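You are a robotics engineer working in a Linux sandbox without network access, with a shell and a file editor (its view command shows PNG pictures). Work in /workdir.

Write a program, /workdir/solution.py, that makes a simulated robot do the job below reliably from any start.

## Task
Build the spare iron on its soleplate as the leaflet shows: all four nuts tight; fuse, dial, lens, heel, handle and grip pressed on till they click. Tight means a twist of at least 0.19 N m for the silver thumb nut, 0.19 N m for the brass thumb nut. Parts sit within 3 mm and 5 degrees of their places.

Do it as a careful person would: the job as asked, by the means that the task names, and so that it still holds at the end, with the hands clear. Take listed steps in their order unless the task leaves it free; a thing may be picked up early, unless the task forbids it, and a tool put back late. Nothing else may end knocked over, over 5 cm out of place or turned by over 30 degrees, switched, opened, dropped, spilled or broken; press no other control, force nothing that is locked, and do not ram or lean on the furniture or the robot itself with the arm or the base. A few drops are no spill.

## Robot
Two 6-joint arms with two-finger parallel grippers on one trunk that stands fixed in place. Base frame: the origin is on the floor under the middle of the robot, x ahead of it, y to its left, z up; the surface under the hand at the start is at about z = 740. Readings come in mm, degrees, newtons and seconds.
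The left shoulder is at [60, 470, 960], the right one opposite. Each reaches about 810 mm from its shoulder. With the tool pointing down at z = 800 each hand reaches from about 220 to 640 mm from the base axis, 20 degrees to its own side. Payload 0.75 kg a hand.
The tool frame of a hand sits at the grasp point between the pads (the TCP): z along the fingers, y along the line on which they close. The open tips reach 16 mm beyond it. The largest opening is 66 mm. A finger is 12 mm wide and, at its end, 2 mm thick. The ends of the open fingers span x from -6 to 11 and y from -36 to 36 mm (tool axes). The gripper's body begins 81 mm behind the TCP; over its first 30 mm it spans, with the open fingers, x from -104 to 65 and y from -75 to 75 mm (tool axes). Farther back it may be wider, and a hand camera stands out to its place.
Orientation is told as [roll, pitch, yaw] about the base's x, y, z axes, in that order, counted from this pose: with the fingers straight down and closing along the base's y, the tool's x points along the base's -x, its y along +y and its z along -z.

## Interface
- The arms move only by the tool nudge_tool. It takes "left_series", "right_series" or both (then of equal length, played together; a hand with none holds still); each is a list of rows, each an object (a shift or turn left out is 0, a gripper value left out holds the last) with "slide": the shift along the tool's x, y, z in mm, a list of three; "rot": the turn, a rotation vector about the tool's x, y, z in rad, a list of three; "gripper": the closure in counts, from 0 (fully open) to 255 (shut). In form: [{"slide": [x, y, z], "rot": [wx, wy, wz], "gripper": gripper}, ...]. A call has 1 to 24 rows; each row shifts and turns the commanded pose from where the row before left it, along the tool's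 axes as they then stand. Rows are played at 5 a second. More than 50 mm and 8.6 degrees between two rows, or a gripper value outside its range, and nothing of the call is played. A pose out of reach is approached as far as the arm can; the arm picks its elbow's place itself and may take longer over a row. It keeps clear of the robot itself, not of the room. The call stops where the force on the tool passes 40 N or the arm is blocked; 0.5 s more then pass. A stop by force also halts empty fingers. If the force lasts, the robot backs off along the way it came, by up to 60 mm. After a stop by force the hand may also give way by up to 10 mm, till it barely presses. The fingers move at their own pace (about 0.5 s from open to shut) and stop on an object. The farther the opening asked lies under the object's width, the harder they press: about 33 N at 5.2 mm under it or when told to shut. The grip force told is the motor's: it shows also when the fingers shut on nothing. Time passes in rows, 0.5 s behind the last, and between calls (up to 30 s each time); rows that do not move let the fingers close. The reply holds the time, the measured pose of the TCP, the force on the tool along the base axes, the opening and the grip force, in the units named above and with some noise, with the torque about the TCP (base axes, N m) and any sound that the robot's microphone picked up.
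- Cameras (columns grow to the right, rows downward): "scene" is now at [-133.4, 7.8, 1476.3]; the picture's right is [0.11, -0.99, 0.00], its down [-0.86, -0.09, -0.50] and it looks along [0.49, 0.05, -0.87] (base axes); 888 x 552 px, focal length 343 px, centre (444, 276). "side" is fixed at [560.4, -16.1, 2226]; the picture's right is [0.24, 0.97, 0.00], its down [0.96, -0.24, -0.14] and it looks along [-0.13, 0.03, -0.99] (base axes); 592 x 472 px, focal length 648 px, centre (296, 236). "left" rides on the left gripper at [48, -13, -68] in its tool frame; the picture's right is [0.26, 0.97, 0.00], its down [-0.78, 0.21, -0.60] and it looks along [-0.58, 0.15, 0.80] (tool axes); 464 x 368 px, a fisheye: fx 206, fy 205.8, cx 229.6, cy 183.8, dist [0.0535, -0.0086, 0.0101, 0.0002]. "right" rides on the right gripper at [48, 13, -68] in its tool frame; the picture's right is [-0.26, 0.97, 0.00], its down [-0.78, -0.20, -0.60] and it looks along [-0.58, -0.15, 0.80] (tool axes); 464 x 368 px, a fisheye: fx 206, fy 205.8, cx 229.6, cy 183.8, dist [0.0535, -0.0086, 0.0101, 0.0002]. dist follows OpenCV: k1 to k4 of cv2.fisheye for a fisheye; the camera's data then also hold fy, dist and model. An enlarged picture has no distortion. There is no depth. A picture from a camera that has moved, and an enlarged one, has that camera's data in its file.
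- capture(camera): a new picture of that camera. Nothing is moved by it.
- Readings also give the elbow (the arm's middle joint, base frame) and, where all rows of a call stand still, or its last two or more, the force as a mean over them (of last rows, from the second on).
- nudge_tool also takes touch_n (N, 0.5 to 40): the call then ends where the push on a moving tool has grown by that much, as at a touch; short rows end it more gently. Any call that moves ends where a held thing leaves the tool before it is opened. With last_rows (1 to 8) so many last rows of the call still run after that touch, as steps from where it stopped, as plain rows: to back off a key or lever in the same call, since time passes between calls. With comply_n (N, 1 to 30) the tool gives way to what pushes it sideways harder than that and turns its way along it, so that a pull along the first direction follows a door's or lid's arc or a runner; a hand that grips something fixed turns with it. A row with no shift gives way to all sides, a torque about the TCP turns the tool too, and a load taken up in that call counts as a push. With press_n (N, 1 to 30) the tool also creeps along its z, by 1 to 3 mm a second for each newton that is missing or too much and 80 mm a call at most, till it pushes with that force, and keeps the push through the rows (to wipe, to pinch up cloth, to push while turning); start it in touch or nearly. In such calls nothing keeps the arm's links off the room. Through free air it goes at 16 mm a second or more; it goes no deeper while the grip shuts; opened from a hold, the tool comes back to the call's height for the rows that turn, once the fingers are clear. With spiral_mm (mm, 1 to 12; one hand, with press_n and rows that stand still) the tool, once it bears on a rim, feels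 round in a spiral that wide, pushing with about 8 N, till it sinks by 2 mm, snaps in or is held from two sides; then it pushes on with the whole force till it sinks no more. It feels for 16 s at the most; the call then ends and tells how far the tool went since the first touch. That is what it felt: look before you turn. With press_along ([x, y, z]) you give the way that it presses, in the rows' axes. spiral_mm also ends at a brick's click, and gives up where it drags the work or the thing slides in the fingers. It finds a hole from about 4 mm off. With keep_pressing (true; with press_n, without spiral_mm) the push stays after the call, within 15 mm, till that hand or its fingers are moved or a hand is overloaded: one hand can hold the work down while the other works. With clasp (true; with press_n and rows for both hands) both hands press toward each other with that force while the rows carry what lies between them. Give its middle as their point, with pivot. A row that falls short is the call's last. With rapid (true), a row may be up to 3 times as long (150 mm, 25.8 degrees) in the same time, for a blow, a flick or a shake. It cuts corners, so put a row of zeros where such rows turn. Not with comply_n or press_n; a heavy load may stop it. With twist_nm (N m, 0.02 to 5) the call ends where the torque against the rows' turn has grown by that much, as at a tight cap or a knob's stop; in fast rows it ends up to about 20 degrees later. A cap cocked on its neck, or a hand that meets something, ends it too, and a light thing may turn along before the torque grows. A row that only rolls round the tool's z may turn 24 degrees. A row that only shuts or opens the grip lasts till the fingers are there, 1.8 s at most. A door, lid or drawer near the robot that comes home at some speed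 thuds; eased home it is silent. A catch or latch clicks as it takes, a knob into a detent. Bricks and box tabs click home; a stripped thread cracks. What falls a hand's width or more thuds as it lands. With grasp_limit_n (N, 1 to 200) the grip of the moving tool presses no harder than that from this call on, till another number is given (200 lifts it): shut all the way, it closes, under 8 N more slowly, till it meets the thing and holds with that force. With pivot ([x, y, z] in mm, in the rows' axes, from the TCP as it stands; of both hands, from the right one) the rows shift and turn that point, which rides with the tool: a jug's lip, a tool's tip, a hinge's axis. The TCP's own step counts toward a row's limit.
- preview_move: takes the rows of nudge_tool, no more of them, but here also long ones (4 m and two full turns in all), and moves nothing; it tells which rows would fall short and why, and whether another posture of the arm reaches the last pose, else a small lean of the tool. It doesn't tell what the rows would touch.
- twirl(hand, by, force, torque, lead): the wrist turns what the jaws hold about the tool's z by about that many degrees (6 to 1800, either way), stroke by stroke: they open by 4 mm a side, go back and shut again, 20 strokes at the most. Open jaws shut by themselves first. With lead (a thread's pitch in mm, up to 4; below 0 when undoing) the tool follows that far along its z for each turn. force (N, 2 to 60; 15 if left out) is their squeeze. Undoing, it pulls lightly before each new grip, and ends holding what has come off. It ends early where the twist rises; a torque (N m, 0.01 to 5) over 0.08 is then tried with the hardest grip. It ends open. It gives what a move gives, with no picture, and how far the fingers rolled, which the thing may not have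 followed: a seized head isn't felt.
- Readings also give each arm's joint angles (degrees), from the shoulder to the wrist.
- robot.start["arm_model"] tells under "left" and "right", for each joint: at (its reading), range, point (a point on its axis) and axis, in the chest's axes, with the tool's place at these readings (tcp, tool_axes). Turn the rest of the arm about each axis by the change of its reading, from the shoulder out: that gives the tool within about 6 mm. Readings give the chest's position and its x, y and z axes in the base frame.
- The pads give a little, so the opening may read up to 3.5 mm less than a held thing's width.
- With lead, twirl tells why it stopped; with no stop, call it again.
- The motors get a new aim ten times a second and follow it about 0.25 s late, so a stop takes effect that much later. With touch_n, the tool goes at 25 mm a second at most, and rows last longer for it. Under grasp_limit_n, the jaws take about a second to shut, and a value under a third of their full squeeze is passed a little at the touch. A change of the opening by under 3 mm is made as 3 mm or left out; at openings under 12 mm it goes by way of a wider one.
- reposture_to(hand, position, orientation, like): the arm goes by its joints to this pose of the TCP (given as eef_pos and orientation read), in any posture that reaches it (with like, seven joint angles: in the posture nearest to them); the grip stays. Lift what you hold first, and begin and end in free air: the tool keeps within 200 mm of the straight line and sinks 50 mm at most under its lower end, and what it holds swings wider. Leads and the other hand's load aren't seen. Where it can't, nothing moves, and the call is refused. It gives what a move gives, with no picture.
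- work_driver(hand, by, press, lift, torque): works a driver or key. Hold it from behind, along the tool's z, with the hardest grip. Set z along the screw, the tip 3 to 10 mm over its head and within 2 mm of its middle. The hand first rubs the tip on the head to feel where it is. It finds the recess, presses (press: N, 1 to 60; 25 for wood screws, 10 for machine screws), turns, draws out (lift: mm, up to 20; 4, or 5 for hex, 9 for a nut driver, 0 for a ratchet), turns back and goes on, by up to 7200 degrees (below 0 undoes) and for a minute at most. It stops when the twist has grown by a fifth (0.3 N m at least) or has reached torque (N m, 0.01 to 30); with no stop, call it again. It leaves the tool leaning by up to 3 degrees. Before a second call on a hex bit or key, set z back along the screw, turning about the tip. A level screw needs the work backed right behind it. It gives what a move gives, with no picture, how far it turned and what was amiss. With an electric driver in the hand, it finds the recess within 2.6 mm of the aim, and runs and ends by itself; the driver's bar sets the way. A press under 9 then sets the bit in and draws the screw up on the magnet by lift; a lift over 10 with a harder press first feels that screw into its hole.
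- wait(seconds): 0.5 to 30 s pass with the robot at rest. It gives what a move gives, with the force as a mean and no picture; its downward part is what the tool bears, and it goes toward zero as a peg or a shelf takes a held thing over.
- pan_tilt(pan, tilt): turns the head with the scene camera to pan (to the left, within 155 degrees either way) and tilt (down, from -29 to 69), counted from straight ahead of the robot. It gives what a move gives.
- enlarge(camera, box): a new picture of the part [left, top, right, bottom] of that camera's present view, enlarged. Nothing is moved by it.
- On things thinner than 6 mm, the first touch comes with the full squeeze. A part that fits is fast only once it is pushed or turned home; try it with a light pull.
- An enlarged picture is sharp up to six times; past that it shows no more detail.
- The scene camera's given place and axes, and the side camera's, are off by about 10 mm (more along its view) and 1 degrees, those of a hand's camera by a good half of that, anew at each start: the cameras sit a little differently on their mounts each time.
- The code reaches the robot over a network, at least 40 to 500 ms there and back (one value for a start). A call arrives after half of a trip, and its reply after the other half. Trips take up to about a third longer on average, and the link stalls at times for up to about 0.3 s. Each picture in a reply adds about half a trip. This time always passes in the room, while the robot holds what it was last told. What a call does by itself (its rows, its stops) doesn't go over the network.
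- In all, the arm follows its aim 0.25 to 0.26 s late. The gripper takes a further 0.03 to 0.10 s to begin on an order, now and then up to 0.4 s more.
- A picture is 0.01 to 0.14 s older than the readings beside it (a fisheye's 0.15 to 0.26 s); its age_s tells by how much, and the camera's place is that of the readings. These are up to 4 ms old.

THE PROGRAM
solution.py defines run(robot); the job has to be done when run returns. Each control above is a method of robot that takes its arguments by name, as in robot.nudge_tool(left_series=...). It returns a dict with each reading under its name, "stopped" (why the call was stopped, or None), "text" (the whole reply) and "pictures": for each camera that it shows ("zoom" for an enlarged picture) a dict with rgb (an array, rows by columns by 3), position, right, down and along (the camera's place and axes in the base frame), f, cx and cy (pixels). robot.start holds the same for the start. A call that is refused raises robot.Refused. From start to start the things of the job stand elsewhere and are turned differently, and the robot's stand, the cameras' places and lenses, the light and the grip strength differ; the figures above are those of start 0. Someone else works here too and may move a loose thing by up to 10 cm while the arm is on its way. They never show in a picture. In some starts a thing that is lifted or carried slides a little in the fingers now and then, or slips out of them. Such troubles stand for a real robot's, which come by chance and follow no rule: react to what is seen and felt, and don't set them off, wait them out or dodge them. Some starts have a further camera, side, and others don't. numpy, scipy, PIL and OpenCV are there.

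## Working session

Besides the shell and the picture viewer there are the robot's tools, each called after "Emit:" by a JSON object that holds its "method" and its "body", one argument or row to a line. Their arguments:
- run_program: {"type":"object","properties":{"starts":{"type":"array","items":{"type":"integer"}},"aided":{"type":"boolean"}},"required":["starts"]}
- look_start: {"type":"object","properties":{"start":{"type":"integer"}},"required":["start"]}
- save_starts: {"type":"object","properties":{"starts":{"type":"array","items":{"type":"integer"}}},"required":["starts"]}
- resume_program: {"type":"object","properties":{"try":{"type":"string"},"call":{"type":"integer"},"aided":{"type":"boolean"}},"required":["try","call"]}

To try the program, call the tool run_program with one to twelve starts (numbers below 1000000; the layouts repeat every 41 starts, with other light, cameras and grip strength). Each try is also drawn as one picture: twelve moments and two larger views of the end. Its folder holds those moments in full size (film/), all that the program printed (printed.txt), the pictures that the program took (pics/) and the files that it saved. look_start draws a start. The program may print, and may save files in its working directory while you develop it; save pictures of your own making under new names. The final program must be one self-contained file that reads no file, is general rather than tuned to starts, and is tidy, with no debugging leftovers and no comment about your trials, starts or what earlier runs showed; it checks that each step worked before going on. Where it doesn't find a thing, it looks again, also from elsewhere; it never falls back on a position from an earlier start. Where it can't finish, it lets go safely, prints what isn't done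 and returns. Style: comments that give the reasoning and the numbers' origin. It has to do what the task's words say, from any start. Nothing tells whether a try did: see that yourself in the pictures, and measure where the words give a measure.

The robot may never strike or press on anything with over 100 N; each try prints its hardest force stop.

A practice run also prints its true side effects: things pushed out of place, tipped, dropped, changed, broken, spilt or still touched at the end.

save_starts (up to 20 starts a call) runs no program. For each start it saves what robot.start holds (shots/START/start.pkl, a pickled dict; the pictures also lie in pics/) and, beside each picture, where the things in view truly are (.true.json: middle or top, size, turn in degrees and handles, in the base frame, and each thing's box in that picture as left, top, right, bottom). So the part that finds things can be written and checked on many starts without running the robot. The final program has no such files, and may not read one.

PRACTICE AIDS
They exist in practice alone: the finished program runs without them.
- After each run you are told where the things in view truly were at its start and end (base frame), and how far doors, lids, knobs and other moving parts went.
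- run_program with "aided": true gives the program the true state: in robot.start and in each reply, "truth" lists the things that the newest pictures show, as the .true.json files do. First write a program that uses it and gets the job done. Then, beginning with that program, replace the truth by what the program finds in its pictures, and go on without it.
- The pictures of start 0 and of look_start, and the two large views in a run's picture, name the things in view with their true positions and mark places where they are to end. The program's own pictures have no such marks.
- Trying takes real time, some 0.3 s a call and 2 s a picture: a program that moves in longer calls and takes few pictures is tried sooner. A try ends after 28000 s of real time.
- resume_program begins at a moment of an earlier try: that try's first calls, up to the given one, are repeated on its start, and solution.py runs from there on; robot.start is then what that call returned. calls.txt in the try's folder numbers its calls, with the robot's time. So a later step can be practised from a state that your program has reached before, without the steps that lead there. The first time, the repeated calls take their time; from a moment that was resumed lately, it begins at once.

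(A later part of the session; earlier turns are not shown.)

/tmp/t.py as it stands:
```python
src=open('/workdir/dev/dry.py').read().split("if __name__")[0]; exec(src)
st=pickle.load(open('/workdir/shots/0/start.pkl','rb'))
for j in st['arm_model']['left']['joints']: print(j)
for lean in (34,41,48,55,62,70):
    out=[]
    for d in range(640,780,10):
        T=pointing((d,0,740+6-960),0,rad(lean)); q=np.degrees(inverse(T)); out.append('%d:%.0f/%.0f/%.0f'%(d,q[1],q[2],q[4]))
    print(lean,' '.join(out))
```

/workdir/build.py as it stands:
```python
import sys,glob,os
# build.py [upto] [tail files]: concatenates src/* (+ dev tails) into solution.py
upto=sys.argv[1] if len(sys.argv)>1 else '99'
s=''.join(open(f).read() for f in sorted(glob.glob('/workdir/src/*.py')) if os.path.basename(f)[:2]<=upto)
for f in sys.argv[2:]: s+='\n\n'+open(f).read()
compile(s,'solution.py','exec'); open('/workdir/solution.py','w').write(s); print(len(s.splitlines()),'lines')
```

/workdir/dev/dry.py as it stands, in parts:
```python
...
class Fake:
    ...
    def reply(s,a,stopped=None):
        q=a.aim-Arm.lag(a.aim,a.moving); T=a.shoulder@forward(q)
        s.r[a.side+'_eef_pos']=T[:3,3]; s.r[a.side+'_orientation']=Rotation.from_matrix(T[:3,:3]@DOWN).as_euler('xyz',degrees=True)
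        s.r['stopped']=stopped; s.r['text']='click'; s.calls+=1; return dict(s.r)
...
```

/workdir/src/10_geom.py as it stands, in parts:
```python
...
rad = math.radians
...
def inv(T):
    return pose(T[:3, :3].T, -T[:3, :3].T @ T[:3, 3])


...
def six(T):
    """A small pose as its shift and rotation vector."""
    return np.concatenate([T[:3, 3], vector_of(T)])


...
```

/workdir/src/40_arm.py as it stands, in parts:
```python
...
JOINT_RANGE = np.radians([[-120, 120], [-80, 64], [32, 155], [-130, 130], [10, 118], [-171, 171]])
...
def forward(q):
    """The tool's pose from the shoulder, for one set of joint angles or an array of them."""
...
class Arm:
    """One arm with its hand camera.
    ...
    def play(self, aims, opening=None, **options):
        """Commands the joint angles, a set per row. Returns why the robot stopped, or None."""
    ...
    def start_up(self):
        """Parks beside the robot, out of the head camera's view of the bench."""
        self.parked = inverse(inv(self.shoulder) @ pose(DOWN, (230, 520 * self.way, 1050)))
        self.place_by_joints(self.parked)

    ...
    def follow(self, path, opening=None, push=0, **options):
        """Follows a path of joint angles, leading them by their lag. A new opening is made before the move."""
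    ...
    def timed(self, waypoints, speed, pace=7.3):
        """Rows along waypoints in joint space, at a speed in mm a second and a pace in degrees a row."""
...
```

View /workdir/pics/t2.png

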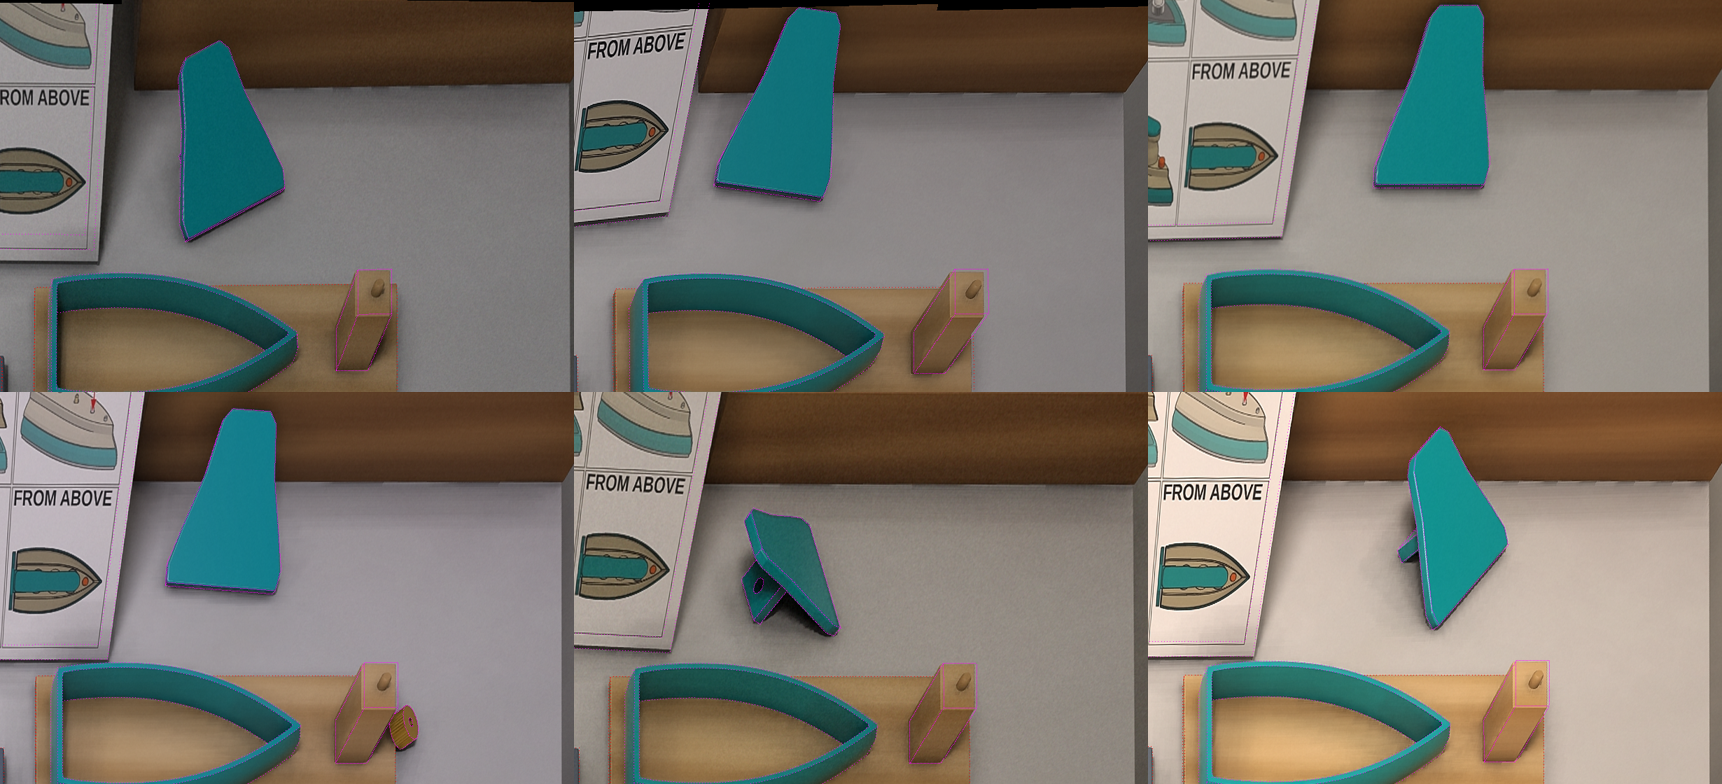

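```bash
cd /workdir; export OMP_NUM_THREADS=1 OPENBLAS_NUM_THREADS=1; sed -i "s/for j in st\['arm_model'\]\['left'\]\['joints'\]: print(j)/print(st['arm_model']['left'])/" /tmp/t.py; python3 /tmp/t.py
```

```text
{'at': [52.78, 21.03, 0.0, 70.72, -0.03, 89.01, 52.73], 'range': [[-175.0, 175.0], [-104.0, 70.0], [0.0, 0.0], [2.0, 178.0], [-175.0, 175.0], [-105.0, 126.0], [-175.0, 175.0]], 'point': [[60.0, 470.0, -48.0], [60.0, 470.0, 0.0], [60.0, 470.0, 0.0], [158.7, 340.0, 258.7], [279.6, 180.8, 252.6], [340.1, 101.2, 249.5], [339.3, 102.4, 144.8]], 'axis': [[0.0, 0.0, -1.0], [0.7963, 0.6048, 0.0], [0.0, 0.0, 0.0], [0.7963, 0.6048, 0.0], [-0.6046, 0.796, 0.0305], [0.7963, 0.6048, 0.0005], [0.0077, -0.0109, 0.9999]], 'slides': [False, False, False, False, False, False, False], 'tcp': [338.6, 103.4, 49.8], 'tool_axes': [[-1.0, 0.0001, 0.0069], [0.0002, 0.9999, 0.0109], [-0.0069, 0.0109, -0.9999]]}
34 640:52/72/22 650:54/68/24 660:56/64/26 670:58/59/28 680:61/55/31 690:63/49/34 700:66/43/37 710:70/35/41 720:74/27/45 730:74/27/45 740:74/27/45 750:74/27/45 760:74/27/45 770:74/27/45
41 640:51/79/9 650:52/75/11 660:54/72/13 670:56/68/15 680:58/64/17 690:60/59/20 700:62/55/22 710:65/49/25 720:68/43/28 730:72/35/32 740:75/27/36 750:75/27/36 760:75/27/36 770:75/27/36
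48 640:50/84/3 650:52/81/1 660:53/78/1 670:55/74/3 680:57/71/5 690:58/67/7 700:60/63/9 710:62/58/11 720:65/53/14 730:67/48/17 740:71/41/20 750:75/32/25 760:77/27/28 770:77/27/28
55 640:51/89/15 650:52/86/13 660:54/82/11 670:55/79/9 680:57/76/7 690:58/72/5 700:60/68/3 710:62/64/1 720:64/60/1 730:66/55/4 740:68/50/7 750:71/44/10 760:75/36/14 770:79/27/19
62 640:53/91/26 650:54/88/24 660:55/85/23 670:56/82/21 680:58/79/19 690:59/76/17 700:61/72/15 710:62/68/13 720:64/64/10 730:66/60/8 740:68/55/5 750:71/50/3 760:73/44/1 770:77/37/5
70 640:56/93/39 650:57/90/37 660:58/87/35 670:59/84/33 680:60/81/31 690:62/78/29 700:63/74/27 710:64/71/25 720:66/67/23 730:68/63/21 740:70/58/18 750:72/54/15 760:74/48/12 770:77/42/9
```

```bash
cd /workdir; cat > dev/e14.py <<'E'
def run(robot):
    a=Arm(robot,'left'); a.start_up()
    def rows(qs):
        out=[];here=forward(a.aim)
        for T in forward(np.radians(qs)):
            s=six(inv(here)@T); out.append({'slide':s[:3].tolist(),'rot':s[3:].tolist()}); here=T
        return out
    a.follow(a.timed([a.q,np.radians([0,50,45,0,20,0])],150))
    print(robot.preview_move(left_series=rows([[0,j,45,0,20,0] for j in (55,60,64,65,66,67,68,69,70,71)]))['text'][:500])
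    a.follow(a.timed([a.q,np.radians([-20,40,45,0,20,0])],150))
    for q in ([-20,40,30,0,20,0],[-20,40,24,0,20,0],[-20,40,30,0,9,0],[-20,40,30,30,9,-30],[-20,40,30,60,7,-60],[-20,40,30,0,5,0],[-20,40,45,0,20,0]):
        q=np.radians(q); a.play(a.timed([a.aim,q],100)); print(np.degrees(q).round(),np.round(a.reply['left_joint angles'],1),a.reply['stopped'])
    JOINT_RANGE[1,1]=rad(72)
    a.follow(a.timed([a.q,np.radians([-5,55,32,0,12,0])],150))
    a.follow(a.timed([a.q,np.radians([-48,55,32,0,12,0])],150))
    for j in (62,65,67,68,69,70,65):
        q=np.radians([-48,j,32,0,12,0]); a.follow(a.timed([a.q,q],100)); print(j,np.degrees(a.aim[1]).round(1),np.round(a.reply['left_joint angles'],1),a.reply['left_eef_pos'],a.reply['stopped'])
E
python3 build.py 99 dev/common.py dev/note.py dev/e14.py
```

```text
2437 lines
```

Emit:
{"method": "run_program", "body": {
  "starts": [0],
  "aided": true
}}

```text
start 0: the program ran to its end; ended at 39 s after 20 calls; force stops 0; side effects: none; picture: runs/022_start0/film.png
truly, at the start (base frame, mm): brown heating element middle [402.0, 399.0, 758.0], turned -90.0 degrees; white insulating plate middle [490.0, 399.0, 758.0], turned -90.0 degrees; black pressure plate middle [616.0, 468.0, 758.0], turned -137.0 degrees; white spacer middle [342.0, 298.0, 756.0], turned -132.0 degrees; white spacer middle [432.0, 243.0, 756.0], turned 146.0 degrees; blue thermostat middle [650.0, 353.0, 760.0], turned 104.0 degrees; white terminal block middle [598.0, 235.0, 758.0], turned -96.0 degrees; teal skirt middle [560.0, -228.0, 760.0], turned -90.0 degrees; cream hood middle [424.0, -225.0, 767.0], turned -90.0 degrees; silver thumb nut middle [426.0, 520.0, 745.0], turned -102.0 degrees; silver thumb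 nut middle [478.0, 209.0, 753.0], turned 37.0 degrees; red fuse middle [687.0, 290.0, 747.0], turned 23.0 degrees; brass thumb nut middle [317.0, -348.0, 753.0], turned 31.0 degrees; brass thumb nut middle [308.0, -255.0, 753.0], turned -27.0 degrees; heat dial middle [470.0, -380.0, 754.0], turned -90.0 degrees; orange lamp lens middle [394.0, -403.0, 754.0], turned -134.0 degrees
truly, at the end (base frame, mm): brown heating element middle [402.0, 399.0, 758.0], turned -90.0 degrees; white insulating plate middle [490.0, 399.0, 758.0], turned -90.0 degrees; black pressure plate middle [616.0, 468.0, 758.0], turned -137.0 degrees; white spacer middle [342.0, 298.0, 756.0], turned -132.0 degrees; white spacer middle [432.0, 243.0, 756.0], turned 146.0 degrees; blue thermostat middle [650.0, 353.0, 760.0], turned 104.0 degrees; white terminal block middle [598.0, 235.0, 758.0], turned -96.0 degrees; teal skirt middle [560.0, -228.0, 760.0], turned -90.0 degrees; cream hood middle [424.0, -225.0, 767.0], turned -90.0 degrees; silver thumb nut middle [426.0, 520.0, 745.0], turned -102.0 degrees; silver thumb nut middle [478.0, 209.0, 753.0], turned 37.0 degrees; red fuse middle [687.0, 290.0, 747.0], turned 23.0 degrees; brass thumb nut middle [317.0, -348.0, 753.0], turned 31.0 degrees; brass thumb nut middle [308.0, -255.0, 753.0], turned -27.0 degrees; heat dial middle [470.0, -380.0, 754.0], turned -90.0 degrees; orange lamp lens middle [394.0, -403.0, 754.0], turned -134.0 degrees
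left hand would fall short: row 10 (row 10: joint 2 at its end (1 is at the shoulder); short by 13.0 mm and 1.0 degrees; no clear posture reaches the last pose from here; it does with the tool turned by [0.0, -15.0, 0.0] degrees about the base axes)
[-20.  40.  30.   0.  20.   0.] [20.2 41.1  0.  29.6 -0.6 20.8  0.7] None
[-20.  40.  24.   0.  20.   0.] [20.2 42.1  0.  22.8 -0.4 21.3  0.3] None
[-20.  40.  30.   0.   9.   0.] [20.1 41.5  0.  29.3 -0.3  9.8  0.2] None
[-20.  40.  30.  30.   9. -30.] [ 20.1  41.5   0.   29.1 -26.3   9.9  26.3] None
[-20.  40.  30.  60.   7. -60.] [ 20.1  41.1   0.   29.7 -56.4   7.7  56.2] None
[-20.  40.  30.   0.   5.   0.] [20.1 41.6  0.  29.5 -3.   5.6  2.9] None
[-20.  40.  45.   0.  20.   0.] [20.  41.2  0.  44.4 -0.2 19.9  0. ] None
62 61.6 [47.9 62.7  0.  31.3  0.9 12.7 -1.1] [585.0, -112.8, 966.0] None
65 64.6 [48.1 66.1  0.  30.7 -0.6 13.   0.5] [584.5, -112.9, 923.8] None
67 66.6 [47.9 68.1  0.  30.6  0.9 12.9 -1.1] [584.1, -111.5, 898.0] None
68 67.6 [47.9 69.   0.  30.7  0.7 12.7 -0.6] [583.4, -110.7, 885.6] None
69 68.6 [48.  70.1  0.  30.7 -0.1 12.9  0.2] [581.9, -109.4, 869.1] None
70 69.6 [48.1 70.2  0.  32.1 -1.4 11.7  1.4] [579.9, -108.5, 859.6] None
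65 62.1 [48.  66.3  0.  30.  -1.6 13.6  1.5] [585.7, -112.6, 925.3] None
```

```bash
cd /workdir; wc -l src/* dev/*.py | tail -50; cat src/55_grasps.py
```

```text
    19 dev/b3.py
    90 dev/b4.py
    19 dev/b5.py
    23 dev/b6.py
     5 dev/b7.py
    19 dev/b8.py
     8 dev/b9.py
    36 dev/base0.py
     7 dev/c1.py
     9 dev/c2.py
    21 dev/c3.py
    14 dev/c4.py
    13 dev/c5.py
    31 dev/ckpt.py
    23 dev/common.py
     7 dev/d1.py
    12 dev/d2.py
     8 dev/d3.py
    43 dev/d4.py
    25 dev/d5.py
    11 dev/d6.py
    14 dev/d7.py
    75 dev/dry.py
    65 dev/dv.py
    29 dev/e1.py
    14 dev/e10.py
    28 dev/e11.py
    41 dev/e12.py
    18 dev/e13.py
    17 dev/e14.py
    24 dev/e2.py
    43 dev/e3.py
    34 dev/e4.py
    70 dev/e5.py
    25 dev/e6.py
    21 dev/e7.py
    29 dev/e8.py
    23 dev/e9.py
    19 dev/f1.py
    13 dev/f2.py
    11 dev/fits.py
    22 dev/kin0.py
    39 dev/mf.py
    18 dev/note.py
    19 dev/rough.py
     7 dev/sp.py
    13 dev/stub.py
    16 dev/why.py
    15 dev/why2.py
  3919 total


# ---------------------------------------------------------------------------------------------------------------------
# How parts are held, and by which arm. The jig lies at the limit of the arms' reach, so the hands have to lean, and
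# a part that no single hold takes from where it lies to where it belongs is set down and taken anew on the way.
# ---------------------------------------------------------------------------------------------------------------------

HOVER = 45.0  # how far above a part the hand looks at it
PLAY, LEAST_PLAY = 8.0, 4.0  # how much wider than a part the fingers pass it: as a rule, and where room is short


class Grasp:
    """A tool pose in a part's axes, the part's width there, a cost, and how much higher it may be taken if need be."""

    def __init__(self, T, width, cost, slack):
        self.T, self.width, self.cost, self.slack = T, width, cost, slack


def pinches(at, width, floor, heading=0, cost=0.0, slack=3.0, depth=4.0, leans=(0, 10, 20, 27, 34, 41, 48, 55)):
    """Grasps about a point that lean either way along a heading (degrees) and close across it. The fingertips go past
    the point by depth, or till their lower corner (5 mm from their middle) is at the floor."""
    grasps = []
    for lean in sorted({way * rad(lean) for lean in leans for way in (1, -1)}):
        past = min(depth, (at[2] - floor - 5 * abs(math.sin(lean))) / max(math.cos(lean), 0.1))
        grasps += [Grasp(pointing(at, rad(heading), lean, roll) @ shift(0, 0, past), width, cost, slack) for roll in (0, math.pi)]
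    return grasps


def plate_pinches(floor, slack):
    """A plate's sides are parallel behind its middle (x = -10), and taper ahead of it."""
    return [grasp for x, width, cost in ((-12, 55.8, 0), (-28, 56.5, 0.3), (-45, 56.4, 1.2), (3, 54, 0.8))
            for grasp in pinches((x, 0, 3), width, floor, cost=cost, slack=slack, depth=7)]


def wall_pinches():
    """The skirt is too wide for the hand, and is taken by its wall: at either side, or at the rear."""
    sides = [grasp for x, y, slope, cost in ((-20, 48.3, -3.5, 0), (-50, 49.1, 0.5, 0.3), (10, 44.3, -12, 0.3), (-75, 48, 4, 1))
             for way in (1, -1) for grasp in pinches((x, way * y, 17), 5.2, 9, way * slope, cost, depth=8)]
    return sides + pinches((-98.2, 0, 17), 5.2, 9, 90, 1.5, depth=8)


class Kind:
    """A kind of part.

    Its twins are the turns that leave it the same, its doubles those that leave its outline much the same, and its
    rests are the ways it can lie. A small part has a body (its sizes along x, y and z, the last negative if it can't be
    taken by its ends) by which it can be held however it lies.
    """

    def __init__(self, name, grasps, turns=1, either_end=False, rests=(), body=None, doubles=()):
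        self.name, self.shape, self.grasps, self.round = name, SHAPES[name], grasps, turns > 2
        self.spots = SPOTS.get(name, ())
        self.doubles = [turn(np.radians(double), self.shape.middle) for double in doubles]
        ends = [np.eye(4)] + [turn((0, math.pi, 0), self.shape.middle)] * either_end
        self.twins = np.array([rot_z(2 * math.pi * k / turns) @ end for k in range(turns) for end in ends])
        self.rests = [shift(0, 0, -apply(R, self.shape.points)[:, 2].min()) @ R for R in (np.eye(4), *rests)]
        self.leeway = []  # turns out of a rest from which it falls back into that rest
        for rest, axis in itertools.product(self.rests[1:] if body else (), range(3)):
            if abs(rest[2, axis]) < 0.1 and body[axis] > 0:
                heading = math.degrees(math.atan2(rest[1, axis], rest[0, axis])) + 90
                self.grasps += [Grasp(inv(rest) @ grasp.T, grasp.width, 1.0, grasp.slack) for grasp in pinches(
                    apply(rest, (0, 0, abs(body[2]) / 2)), body[axis], 1.5, heading, slack=2.0, depth=2)]


def on_side(axis, degrees=90):
    return turn(rad(degrees) * np.eye(3)[axis])


KINDS = {kind.name: kind for kind in (
    # The thin plates lie on rails, which lets the fingertips reach below them.
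    Kind("element", plate_pinches(-2.5, 3.4)),
    Kind("insulator", plate_pinches(-2.5, 3.4)),
    # Where its sides are out of reach, the pressure plate is taken by the rim of its pocket, 5.6 mm high.
    Kind("pressure plate", plate_pinches(1.0, 3.0) + pinches((-10, 0, 11), 33, 8.6, 90, 3.5, 0.7)
         + pinches((-10, 0, 11), 38.6, 8.6, 0, 3.5, 0.7)),
    Kind("silver nut", pinches((0, 0, 5.5), 24.7, 1.5), 24, True, [on_side(1)], (24.7, 24.7, 11)),
    # Only 6 mm lie between the terminal block's place and the plates, so across its width it is best held high up.
    Kind("terminal block", pinches((0, 0, 7), 48, 2, cost=0.2) + pinches((0, 0, 10), 18, 7.5, 90, 0.6, 1.5), 2,
         rests=[on_side(1), on_side(0)], body=(18, 48, -14)),
    # The thermostat's lowest 5.6 mm go into its pocket.
    Kind("thermostat", pinches((0, 0, 11.5), 31.8, 7, slack=2.0) + pinches((0, 0, 11.5), 25.6, 7, 90, slack=2.0), 2,
         rests=[on_side(1), on_side(0)], body=(25.6, 31.8, -15.8)),
    Kind("spacer", pinches((0, 0, 8.5), 16, 3, depth=2.5), 24, True, [on_side(1)], (16, 16, 17)),
    Kind("fuse", pinches((0, 0, 7), 23.7, 2, depth=2) + pinches((0, 0, 7), 13.7, 2, 90, depth=2), 2,
         rests=[on_side(1), on_side(0), on_side(1, 180)], body=(13.7, 23.7, 13.8),
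         doubles=[(0, angle, 0) for angle in (0, 90, 180, 270)]),
    Kind("skirt", wall_pinches()),
    Kind("hood", [grasp for x, width, cost in ((-22, 51.3, 0), (-45, 52, 0.6), (-5, 50.2, 0.4))
                  for grasp in pinches((x, 0, 22), width, 15, cost=cost, depth=6)]),
    Kind("brass nut", pinches((0, 0, 5.5), 24.7, 1.5), 24, True, [on_side(1)], (24.7, 24.7, 11)),
    # The heel is taken by its lug, by the top of its plate, or by the plate's edges.
    Kind("heel", pinches((-1, 0, 5), 36, 1.2) + pinches((-23.3, 0, 38), 6.6, 25, 90, 1.5, depth=8)
         + pinches((-23.3, 0, 26), 49.7, 0, 0, 2.5, depth=5, leans=range(0, 110, 12)),
         rests=[on_side(1, 56.9), on_side(1, -90)]),
    Kind("lens", pinches((0, 0, 5.5), 14, 1.2, slack=2.0, depth=1.5), 24, rests=[on_side(1), on_side(1, 180)],
         body=(14, 14, 13), doubles=[(0, 0, 0), (0, 180, 0)]),
    Kind("dial", [grasp for heading in range(0, 180, 15) for grasp in pinches((0, 0, 6), 39.4, 1.5, heading)],
         doubles=[(0, 0, angle) for angle in range(0, 360, 4)]),
    Kind("handle", [grasp for x, width, cost in ((-12, 31.3, 0), (-27, 31, 0.3)) for grasp in pinches(
        (x, 0, 46.4), width, 38, cost=cost, depth=7)]),
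    Kind("grip", [grasp for x, width, cost in ((-23, 31, 0), (-45, 33.5, 0.8), (0, 32.3, 0.8)) for grasp in pinches(
        (x, 0, 4), width, -1.0, cost=cost, slack=2.0, depth=6)]))}
# The heel can't stand. Set down on its lower edge, it leans over onto its lug, 57 degrees from upright.
del KINDS["heel"].rests[0]
KINDS["heel"].leeway = [turn((0, -rad(angle), 0), np.array([-20, 0, -47.5])) for angle in (15, 30, 45)]


def strain(arm, poses, above, reserve=2.5):
    """A cost for holding the tool at poses, and a height above them: for leaning, and for joints near their limits.
    Plans keep some degrees in reserve, for the part that does not sit in the hand just as planned."""
    room = np.minimum(joint_room(arm.joints(poses)), joint_room(arm.joints(shift(0, 0, above) @ poses)))
    lean = np.arccos(np.clip(-poses[..., 2, 2], -1, 1))
    cost = 0.6 * (lean / rad(45)) ** 2 + 1.5 * np.maximum(1 - room / rad(15), 0) ** 2
    return np.where((room > rad(reserve - 1)) & (lean < rad(64 - reserve)), cost, np.inf)


def needed_rise(room, poses, width, allowed):
    """How much higher than the poses the hand has to stay, with its fingers opened round a part of that width, and a
    cost for that. Rather than rise by more than is allowed, the hand makes do with the least of room."""
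    roomy = np.maximum(0.5 - room.hand_gap(poses, min(width + PLAY, OPEN)), 0)
    if np.all(roomy <= allowed):
        return roomy, 0.15 * roomy
    snug = np.maximum(0.5 - room.hand_gap(poses, width + LEAST_PLAY, 1), allowed)
    return np.minimum(roomy, snug), np.where(roomy > allowed, 2 + 0.15 * snug, 0.15 * roomy)


def skew_between(A, B):
    """The degrees between two poses."""
    return math.degrees(np.linalg.norm(vector_of(inv(A) @ B)))


def berth(grasp, skew):
    """The room that a part takes up between fingers that are so many degrees askew to it."""
    return grasp.width + 0.45 * skew


class Station:
    """A pose at which a part is taken or left, with the cost of doing so for each arm, grasp and twin. The pose may be
    askew to that in which the part lies: the fingers turn it as they shut, or it topples when they open."""

    def __init__(self, kind, T, arms, above, lying=None):
        self.kind, self.T, self.skew = kind, T, 0 if lying is None else skew_between(T, lying)
        self.poses = (T @ kind.twins)[None] @ np.array([grasp.T for grasp in kind.grasps])[:, None]
        self.costs = np.full((len(arms), *self.poses.shape[:2]), np.inf)
        # The fingers must point down, and close along a fairly level line.
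        fair = (-self.poses[..., 2, 2] > 0.45) & (abs(self.poses[..., 2, 1]) < 0.6)
        for costs, arm in zip(self.costs, arms):
            costs[fair] = strain(arm, self.poses[fair], above) + 0.08 * self.skew

    def check(self, room, drop=None, lying=None):
        """Rules out what collides. A part may be taken higher by its grasp's slack, and let go of higher by drop."""
        itself = Room([(self.kind.shape, self.T if lying is None else lying)])
        for index, grasp in enumerate(self.kind.grasps):
            tried = np.isfinite(self.costs[:, index]).any(0)
            if tried.any():
                poses, allowed = self.poses[index, tried], grasp.slack if drop is None else drop
                width = berth(grasp, 0 if lying is None else self.skew)
                rises, costs = needed_rise(room, poses, width, allowed)
                good = (rises <= allowed) & (itself.hand_gap(poses, min(width + PLAY, OPEN), 0) > -3)
                self.costs[:, index, tried] += np.where(good & (width < OPEN - LEAST_PLAY), costs, np.inf)
        return self


# Places to set a part down, in zones: before the jig, where both arms reach, and on either board.
ZONES = ([[(x + dx, y) for y in (-165, -190, -135) for dx in (0, -20, 20)] for x in (0, -60, 60, -110, 110)]
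         + [[(way * x, y) for x in xs for y in (-110, -60, -10, -140, 40)] for way in (1, -1) for xs in ((230, 270), (340, 390, 520))])


def resting_places(kind, room):
    """Poses on free, flat ground: for each rest, heading and zone the first that is."""
    for rest in kind.rests:
        spread = kind.round and abs(rest[2, 2]) > 0.99
        for heading in np.radians([0] if spread else range(0, 360 // (2 if len(kind.twins) == 2 and rest[2, 2] > 0.99 else 1), 20)):
            lying = rot_z(heading) @ rest
            footprint = apply(lying, kind.shape.cloud(6.0)) - apply(lying, kind.shape.middle)
            for zone in ZONES:
                for x, y in zone:
                    points = footprint + (x, y, 0)
                    level = room.top(points, 12).max()
                    if level < 9 and room.bottom(points, 12).min() > level - 0.5:
                        yield shift(*((x, y) - apply(lying, kind.shape.middle)[:2]), level) @ lying
                        break


def releases(kind, T):
    """The poses in which a part can be let go of so as to lie at T."""
    def lowest(S):
        return apply(S, kind.shape.points)[:, 2].min()

    return [T] + [T @ leeway for leeway in kind.leeway if lowest(T @ leeway) > lowest(T) - 0.5]


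class Route:
    """The first leg of a part's way: the arm, its grasp, the turn (part's axes) that this is given, and the resting
    place that the part is taken to, unless that is its home."""

    def __init__(self, cost, arm, grasp, part, starts, target):
        start = min(starts, key=lambda station: station.costs[arm, grasp].min())
        self.cost, self.arm, self.grasp, self.target = cost, arm, part.kind.grasps[grasp], target
        self.skew, self.twin = inv(part.T) @ start.T, part.kind.twins[start.costs[arm, grasp].argmin()]


def plan(part, arms, room, goal=None):
    """The cheapest way for a part to a goal (a station), over up to three stops, or just up. None if there is none."""
    kind, stop_cost = part.kind, 3.0  # every regrasp takes time and can fail
    holding = np.array([grasp.cost for grasp in kind.grasps])
    last = np.zeros((len(arms), len(holding))) if goal is None else goal.costs.min(2)
    starts, stops, checked = [], None, set()

    def least(stations):
        return np.min([station.costs.min(2) for station in stations], 0)

    def best(onward):
        return np.unravel_index((first + onward).argmin(), first.shape)

    for skews in ((0,), (15, -15, 30, -30)) if np.isfinite(last).any() else ():
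        starts += [Station(kind, turn(rad(skew) * UP, part.middle()) @ part.T, arms, HOVER, part.T).check(room, lying=part.T)
                   for skew in skews]
        first = least(starts) + holding + part.tried
        if (first + last).min() < first.min() + last.min() + stop_cost:
            return Route((first + last).min(), *best(last), part, starts, None)
        if stops is None:
            stops = [[Station(kind, T, arms, HOVER, rest) for T in releases(kind, rest)] for rest in resting_places(kind, room)]
            takes, leaves = (np.reshape([least(stop[:count]) for stop in stops], (-1, *last.shape)) for count in (1, None))
        while True:
            # onward[arm, grasp] is the cost of the rest of the way while holding the part so; via is the next stop.
            onward, via, holds = last, np.full(last.shape, -1), None
            for _ in range(3 if stops else 0):
                taking = (takes + holding + onward).reshape(len(stops), -1)
                holds, through = taking.argmin(1), leaves + taking.min(1)[:, None, None] + stop_cost
                via, onward = np.where(through.min(0) < onward, through.argmin(0), via), np.minimum(onward, through.min(0))
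            if not np.isfinite((first + onward).min()):
                break
            hold, way = best(onward), []
            while via[hold] >= 0 and len(way) < 4:
                way.append(via[hold])
                hold = np.unravel_index(holds[way[-1]], last.shape)
            if checked.issuperset(way):
                return Route((first + onward).min(), *best(onward), part, starts, stops[way[0]][0].T if way else None)
            # Collisions take long to check, so only stops that would be used are checked.
            for k in set(way) - checked:
                leaves[k], takes[k] = least([station.check(room) for station in stops[k]]), least(stops[k][:1])
                checked.add(k)
    return None
```

```bash
cd /workdir; cat src/70_task.py
```

```text
# ---------------------------------------------------------------------------------------------------------------------
# Handling parts
# ---------------------------------------------------------------------------------------------------------------------

class Hands:
    """The two arms at the bench: looking at parts, taking them and setting them down."""

    def __init__(self, robot):
        self.robot = robot
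        self.arms = [Arm(robot, side) for side in ("left", "right")]
        self.scene = self.active = None
        self.held = self.grasp = None  # the part in the fingers
        self.in_hand = self.as_taken = None  # its pose in the tool's axes, now and when the fingers shut

    # Getting about ------------------------------------------------------------------------------------------------

    def prepare(self, kinds):
        for arm in self.arms:
            arm.start_up()
        self.scene = Scene(Head(self.robot), kinds)
        for arm in self.arms:
            arm.base, arm.bench = self.scene.head.base, self.scene.bench
            self.calibrate(arm)

    def use(self, arm):
        """One arm works at a time; the other waits out of the way."""
        if self.active not in (None, arm):
            self.go(self.active.parked)
        self.active = arm

    def go(self, goal, opening=None):
        """Takes the working arm, with what it holds, to a pose or to joint angles."""
        arm = self.active
        load = None if self.held is None else apply(self.in_hand, self.held.shape.cloud(5.0))
        travel(arm, goal if goal.ndim == 1 else arm.joints(goal), self.scene.room(self.held), load, opening)

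    def view_from(self, point, distance, direction, clear=15):
        """Brings the camera to look at a point from a distance, as nearly along a direction as it can."""
        arm = self.active
        poses, q = stances(arm, np.asarray(point, float), distance)
        merit = unit(point - (poses @ arm.mount)[:, :3, 3]) @ unit(direction) - 0.02 * abs(q - arm.q).max(1)
        merit -= 0.1 * (joint_room(q) < rad(8))
        room = self.scene.room()
        for k in np.argsort(-merit):
            if room.hand_gap(poses[k], OPEN, 8) > clear:
                self.go(q[k], OPEN)
                return True
        return False

    def outward(self, point, swing=0, dip=45):
        """The direction to a point from the working arm's shoulder, swung aside and dipping by so many degrees."""
        way = point - apply(self.active.base, self.active.shoulder[:3, 3])
        return (rot_z(math.atan2(way[1], way[0]) + rad(swing)) @ rot_y(rad(dip)))[:3, 0]

    def calibrate(self, arm):
        """Finds the camera's mount, then looks at the jig from several sides to learn where the hand truly is."""
        self.use(arm)
        if not arm.find_mount():
            raise Trouble(f"the {arm.side} camera does not show its fingers")
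        point, good = np.array([-25.0 * arm.way, 0, 40]), 0
        for distance, swing, dip in ((280, 0, 45), (200, 50, 40), (200, -50, 40), (170, 20, 70), (200, 0, 35), (170, -30, 65)):
            if good < 4 and self.view_from(point, distance, self.outward(point, swing, dip), 15 if good else 45):
                good += arm.sight_bench([arm.look()], self.scene.screens())
        note("calibrated", arm.side, good, (arm.mount - arm.told_mount)[:3, 3])
        if good < 2:
            raise Trouble(f"the {arm.side} camera does not find the jig")

    # Looking ------------------------------------------------------------------------------------------------------

    def views_of(self, points, margin=10):
        """An enlarged and a wide view from where the hand stands, with the arm's calibration brought up to date."""
        arm = self.active
        arm.relax()
        views = [arm.zoom(points, margin), arm.look()]
        if self.held is not None:
            self.held.T = arm.tool() @ self.in_hand
        if not arm.sight_bench(views, self.scene.screens(), tries=2):
            note("nobench", "")
        return views

    def examine(self, part):
        """Fits a part to what the hand's camera shows. False if it is not where it was thought to be."""
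        views = self.views_of(part.points(), 20)
        screens = [self.active.blinds(), *self.scene.screens(part), (SOLE, np.eye(4))]
        found = locate(views, part.shape, part.T, part.doubt, screens, 4, 0.5)
        note("examine", part, found, views)
        if found.support < 0.45 and not part.fitted:  # it may lie in another way than it seemed to from afar
            other = Trial(views[0], self.scene, screens).try_at(part.kind, part.middle(), thorough=True)
            note("trial", part, other, views)
            if other.support > found.support + 0.1:
                found = fit(views, part.shape, other.T, doubt(2, 4), screens)
        if found.support < 0.33:
            return False
        if not part.fitted:
            found = tell_apart(views, part.kind, found, screens, loyalty=1.0)
            part.studied |= found.evidence > 1
        part.T = found.T
        return True

    def examine_from_about(self, part, swings=(0, 60, -60)):
        """Looks at a part from one side after another, till it is seen."""
        return any(self.view_from(part.middle(), 120 + part.shape.radius, self.outward(part.middle(), swing, 50))
                   and self.examine(part) for swing in swings)

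    def study(self, part):
        """The fuse's outline is the same whichever long face it lies on, so its holes are looked for on both sides."""
        for double in part.kind.doubles:
            inward = (part.T @ double)[:3, 2]
            if not part.studied and abs(inward[2]) < 0.5 and self.view_from(part.middle(), 140, inward - 0.8 * UP):
                before = part.T
                self.examine(part)
                part.studied |= before[:3, 2] @ part.T[:3, 2] < 0.5
        part.studied = True

    def look_for(self, kind, near=None):
        """Finds a part anew: with the head's camera round its last place and then all over, then with the hands'."""
        scene = self.scene
        self.use(None)
        spots = [np.array([x, y, 10.0]) for x in range(-480, 481, 160) for y in (-140, 20, 180)]
        areas = [scene.WHOLE]
        if near is not None:
            spots = [near * (1, 1, 0.5), *sorted(spots, key=lambda spot: np.linalg.norm(spot - near))]
            areas.insert(0, np.clip([near[:2] - 170, near[:2] + 170], *scene.WHOLE))
        if any(not Search(scene.overview(*area), scene).find([kind]) for area in areas):
            note("found", kind, scene.parts[-1].middle(), scene.parts[-1].T[2, :3], scene.parts[-1].found.support)
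            return True
        for spot in spots:
            self.use(self.arms[int(spot[0] > 0)])
            if self.view_from(spot, 240, self.outward(spot, 0, 75), 30):
                views = self.views_of(spot + ring(circle(120, n=8), 0), 0)
                if not Search(plan_view(views[:1], spot[:2] - 140, spot[:2] + 140), scene, [self.active.blinds()]).find([kind]):
                    note("found by hand", kind, scene.parts[-1].middle(), scene.parts[-1].T[2, :3], scene.parts[-1].found.support)
                    return True
        return False

    # Taking and leaving -------------------------------------------------------------------------------------------

    def pick(self, part, route):
        """Takes a part by the route's grasp. False if a closer look calls for a new plan."""
        self.use(self.arms[route.arm])
        if part.name == "fuse" and not part.studied:
            self.study(part)
            return False
        arm, grasp, room, planned = self.active, route.grasp, self.scene.room(part), part.points()
        hover = shift(0, 0, HOVER) @ part.T @ route.twin @ grasp.T
        self.go(hover, OPEN if room.hand_gap(hover, OPEN, 5) > 5 else grasp.width + PLAY)
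        if not self.examine(part):
            if not self.examine_from_about(part):
                raise Missing(f"the {part.name} is not where it was")
            self.go(hover)
        part.doubt = doubt(1.5, 3)
        if np.linalg.norm(part.points() - planned, axis=1).max() > 8:
            return False
        part.tried[route.arm, part.kind.grasps.index(grasp)] += 1
        T = part.T @ route.twin @ grasp.T
        T = shift(0, 0, min(needed_rise(room, T, grasp.width), grasp.slack)) @ T
        openings = np.minimum(grasp.width + np.array([22, 14, PLAY]), OPEN)
        opening = next((width for width in openings if room.hand_gap(T, width) > 0), openings[-1])
        above = np.clip(part.points()[:, 2].max() - apply(T, TIP)[2], 0, 25) + 8
        arm.line(shift(0, 0, above) @ T, 80, opening=opening)
        arm.settle(shift(0, 0, above - 3) @ T, within=1.2)
        short = arm.lower(T, stride=4)
        note("grasp", part, short, arm.offset(T), opening)
        if short > grasp.slack + 2:
            raise Missing(f"something is in the way of the fingers at the {part.name}")
        arm.grip(0)
        note("width", part, arm.width, grasp.width)
        if not -5 < arm.width - grasp.width < 3:
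            arm.grip(opening)
            raise Missing(f"the fingers did not shut on the {part.name}")
        # The fingers draw the part to the middle between them.
        in_hand = inv(arm.tool()) @ part.T
        self.in_hand = self.as_taken = shift(0, -apply(in_hand @ route.twin @ grasp.T, TIP)[1], 0) @ in_hand
        self.held, self.grasp = part, grasp
        self.lift(30)
        self.check_hold([arm.zoom(self.held_points())])
        return True

    def held_points(self):
        return apply(self.active.tool() @ self.in_hand, self.held.shape.points)

    def holding(self):
        return self.held is not None and self.active.width > self.grasp.width - 5

    def lift(self, least):
        """Lifts the held part straight up, clear of any peg, stud or neighbour."""
        arm, part = self.active, self.held
        height = max(least, 12 - self.scene.room(part).gap(arm.tool() @ self.in_hand, part.shape.cloud(4.0), 6))
        if height > 0 and arm.rise(height):
            raise Trouble(f"the {part.name} does not come up")

    def check_hold(self, views, firm=True):
        """Finds how the held part sits between the fingers. It can slide and swing only along their faces."""
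        arm, part = self.active, self.held
        tool = arm.tool(views[0].q)
        part.T = tool @ self.in_hand
        if not self.holding():
            raise Missing(f"the {part.name} slipped out of the fingers")
        to_middle, best = lever(part.middle() - apply(tool, TIP)), Fit(part.T)
        for slid in (2, 6):
            if best.support < 0.42:
                covariance = to_middle @ doubt((slid, 0.6, slid), (2.5, 3 * slid, 2.5), tool) @ to_middle.T
                found = locate(views, part.shape, part.T, covariance, [arm.blinds()], 2 + slid, 0.45)
                best = found if found.support > best.support + 0.04 else best
        note("hold", part, best, views)
        if best.support > 0.28:
            part.T, self.in_hand = best.T, inv(tool) @ best.T
        moved = self.in_hand @ inv(self.as_taken)
        if firm and (np.linalg.norm(apply(moved, TIP) - TIP) > 4.5 or np.linalg.norm(vector_of(moved)) > rad(15)):
            raise Trouble(f"the {part.name} has slid in the fingers")

    def best_twin(self, T, above, drop, ahead=()):
        """The twin of pose T at which the held part is best put down, or None. It may be let go of drop mm too high.
        ahead lists turns (degrees, clockwise) that the hand had best be able to make from there."""
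        arm, twins = self.active, self.held.kind.twins
        poses = T @ twins @ inv(self.in_hand)
        rises = needed_rise(self.scene.room(self.held), poses, self.grasp.width)
        costs = strain(arm, poses, above, 0) + 0.3 * rises + 0.15 * abs(arm.joints(poses) - arm.q).max(1)
        for angle in ahead:
            costs += np.minimum(strain(arm, turn(-rad(angle) * UP, T[:3, 3]) @ poses, 0, 0), 2)
        costs[rises > drop + 2] = np.inf
        return twins[costs.argmin()] if np.isfinite(costs.min()) else None

    def withdraw(self):
        """Lifts the hand straight up till it has room to open fully."""
        arm = self.active
        arm.rise(max(HOVER, 8 - self.scene.room().hand_gap(arm.tool(), OPEN, 4)))

    def release(self):
        """Opens the fingers no wider than there is room for, and lifts the hand clear."""
        arm, part, room = self.active, self.held, self.scene.room(self.held)
        part.T = arm.tool() @ self.in_hand
        openings = np.minimum(self.grasp.width + np.array([18, 12, PLAY]), OPEN)
        arm.grip(next((width for width in openings if room.hand_gap(arm.tool(), width) > -1), openings[-1]))
        self.held = None
        self.withdraw()

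    def set_down(self, T):
        """Sets the held part down at a resting place. False if the hand can't get there."""
        arm, part, twin = self.active, self.held, self.best_twin(T, HOVER, 3)
        if twin is None:
            return False
        self.go(shift(0, 0, 20) @ T @ twin @ inv(self.in_hand))
        self.check_hold(self.views_of(self.held_points()), firm=False)
        goal = T @ twin @ inv(self.in_hand)
        rise = needed_rise(self.scene.room(part), goal, self.grasp.width)
        arm.line(shift(0, 0, rise + 9) @ goal, 60)
        arm.lower(goal, end=max(rise - 1, -0.5))
        self.release()
        part.T, part.doubt = T @ twin, doubt((2, 2, 0.4), (1, 1, 5))
        part.tried[:] = 0
        return True

    def put_aside(self):
        """Sets the held part down on the nearest free ground, turned as little as may be, to be taken anew."""
        arm, part = self.active, self.held
        self.lift(0)
        here = arm.tool() @ self.in_hand

        def effort(T):
            tilt = min(angle_between(here[2, :3], up) for up in (T @ part.kind.twins)[:, 2, :3])
            return np.linalg.norm(T[:2, 3] - here[:2, 3]) + 300 * tilt

        if not any(self.set_down(T) for T in sorted(resting_places(part.kind, self.scene.room(part)), key=effort)):
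            raise Trouble(f"there is no place to set the {part.name} down")
```

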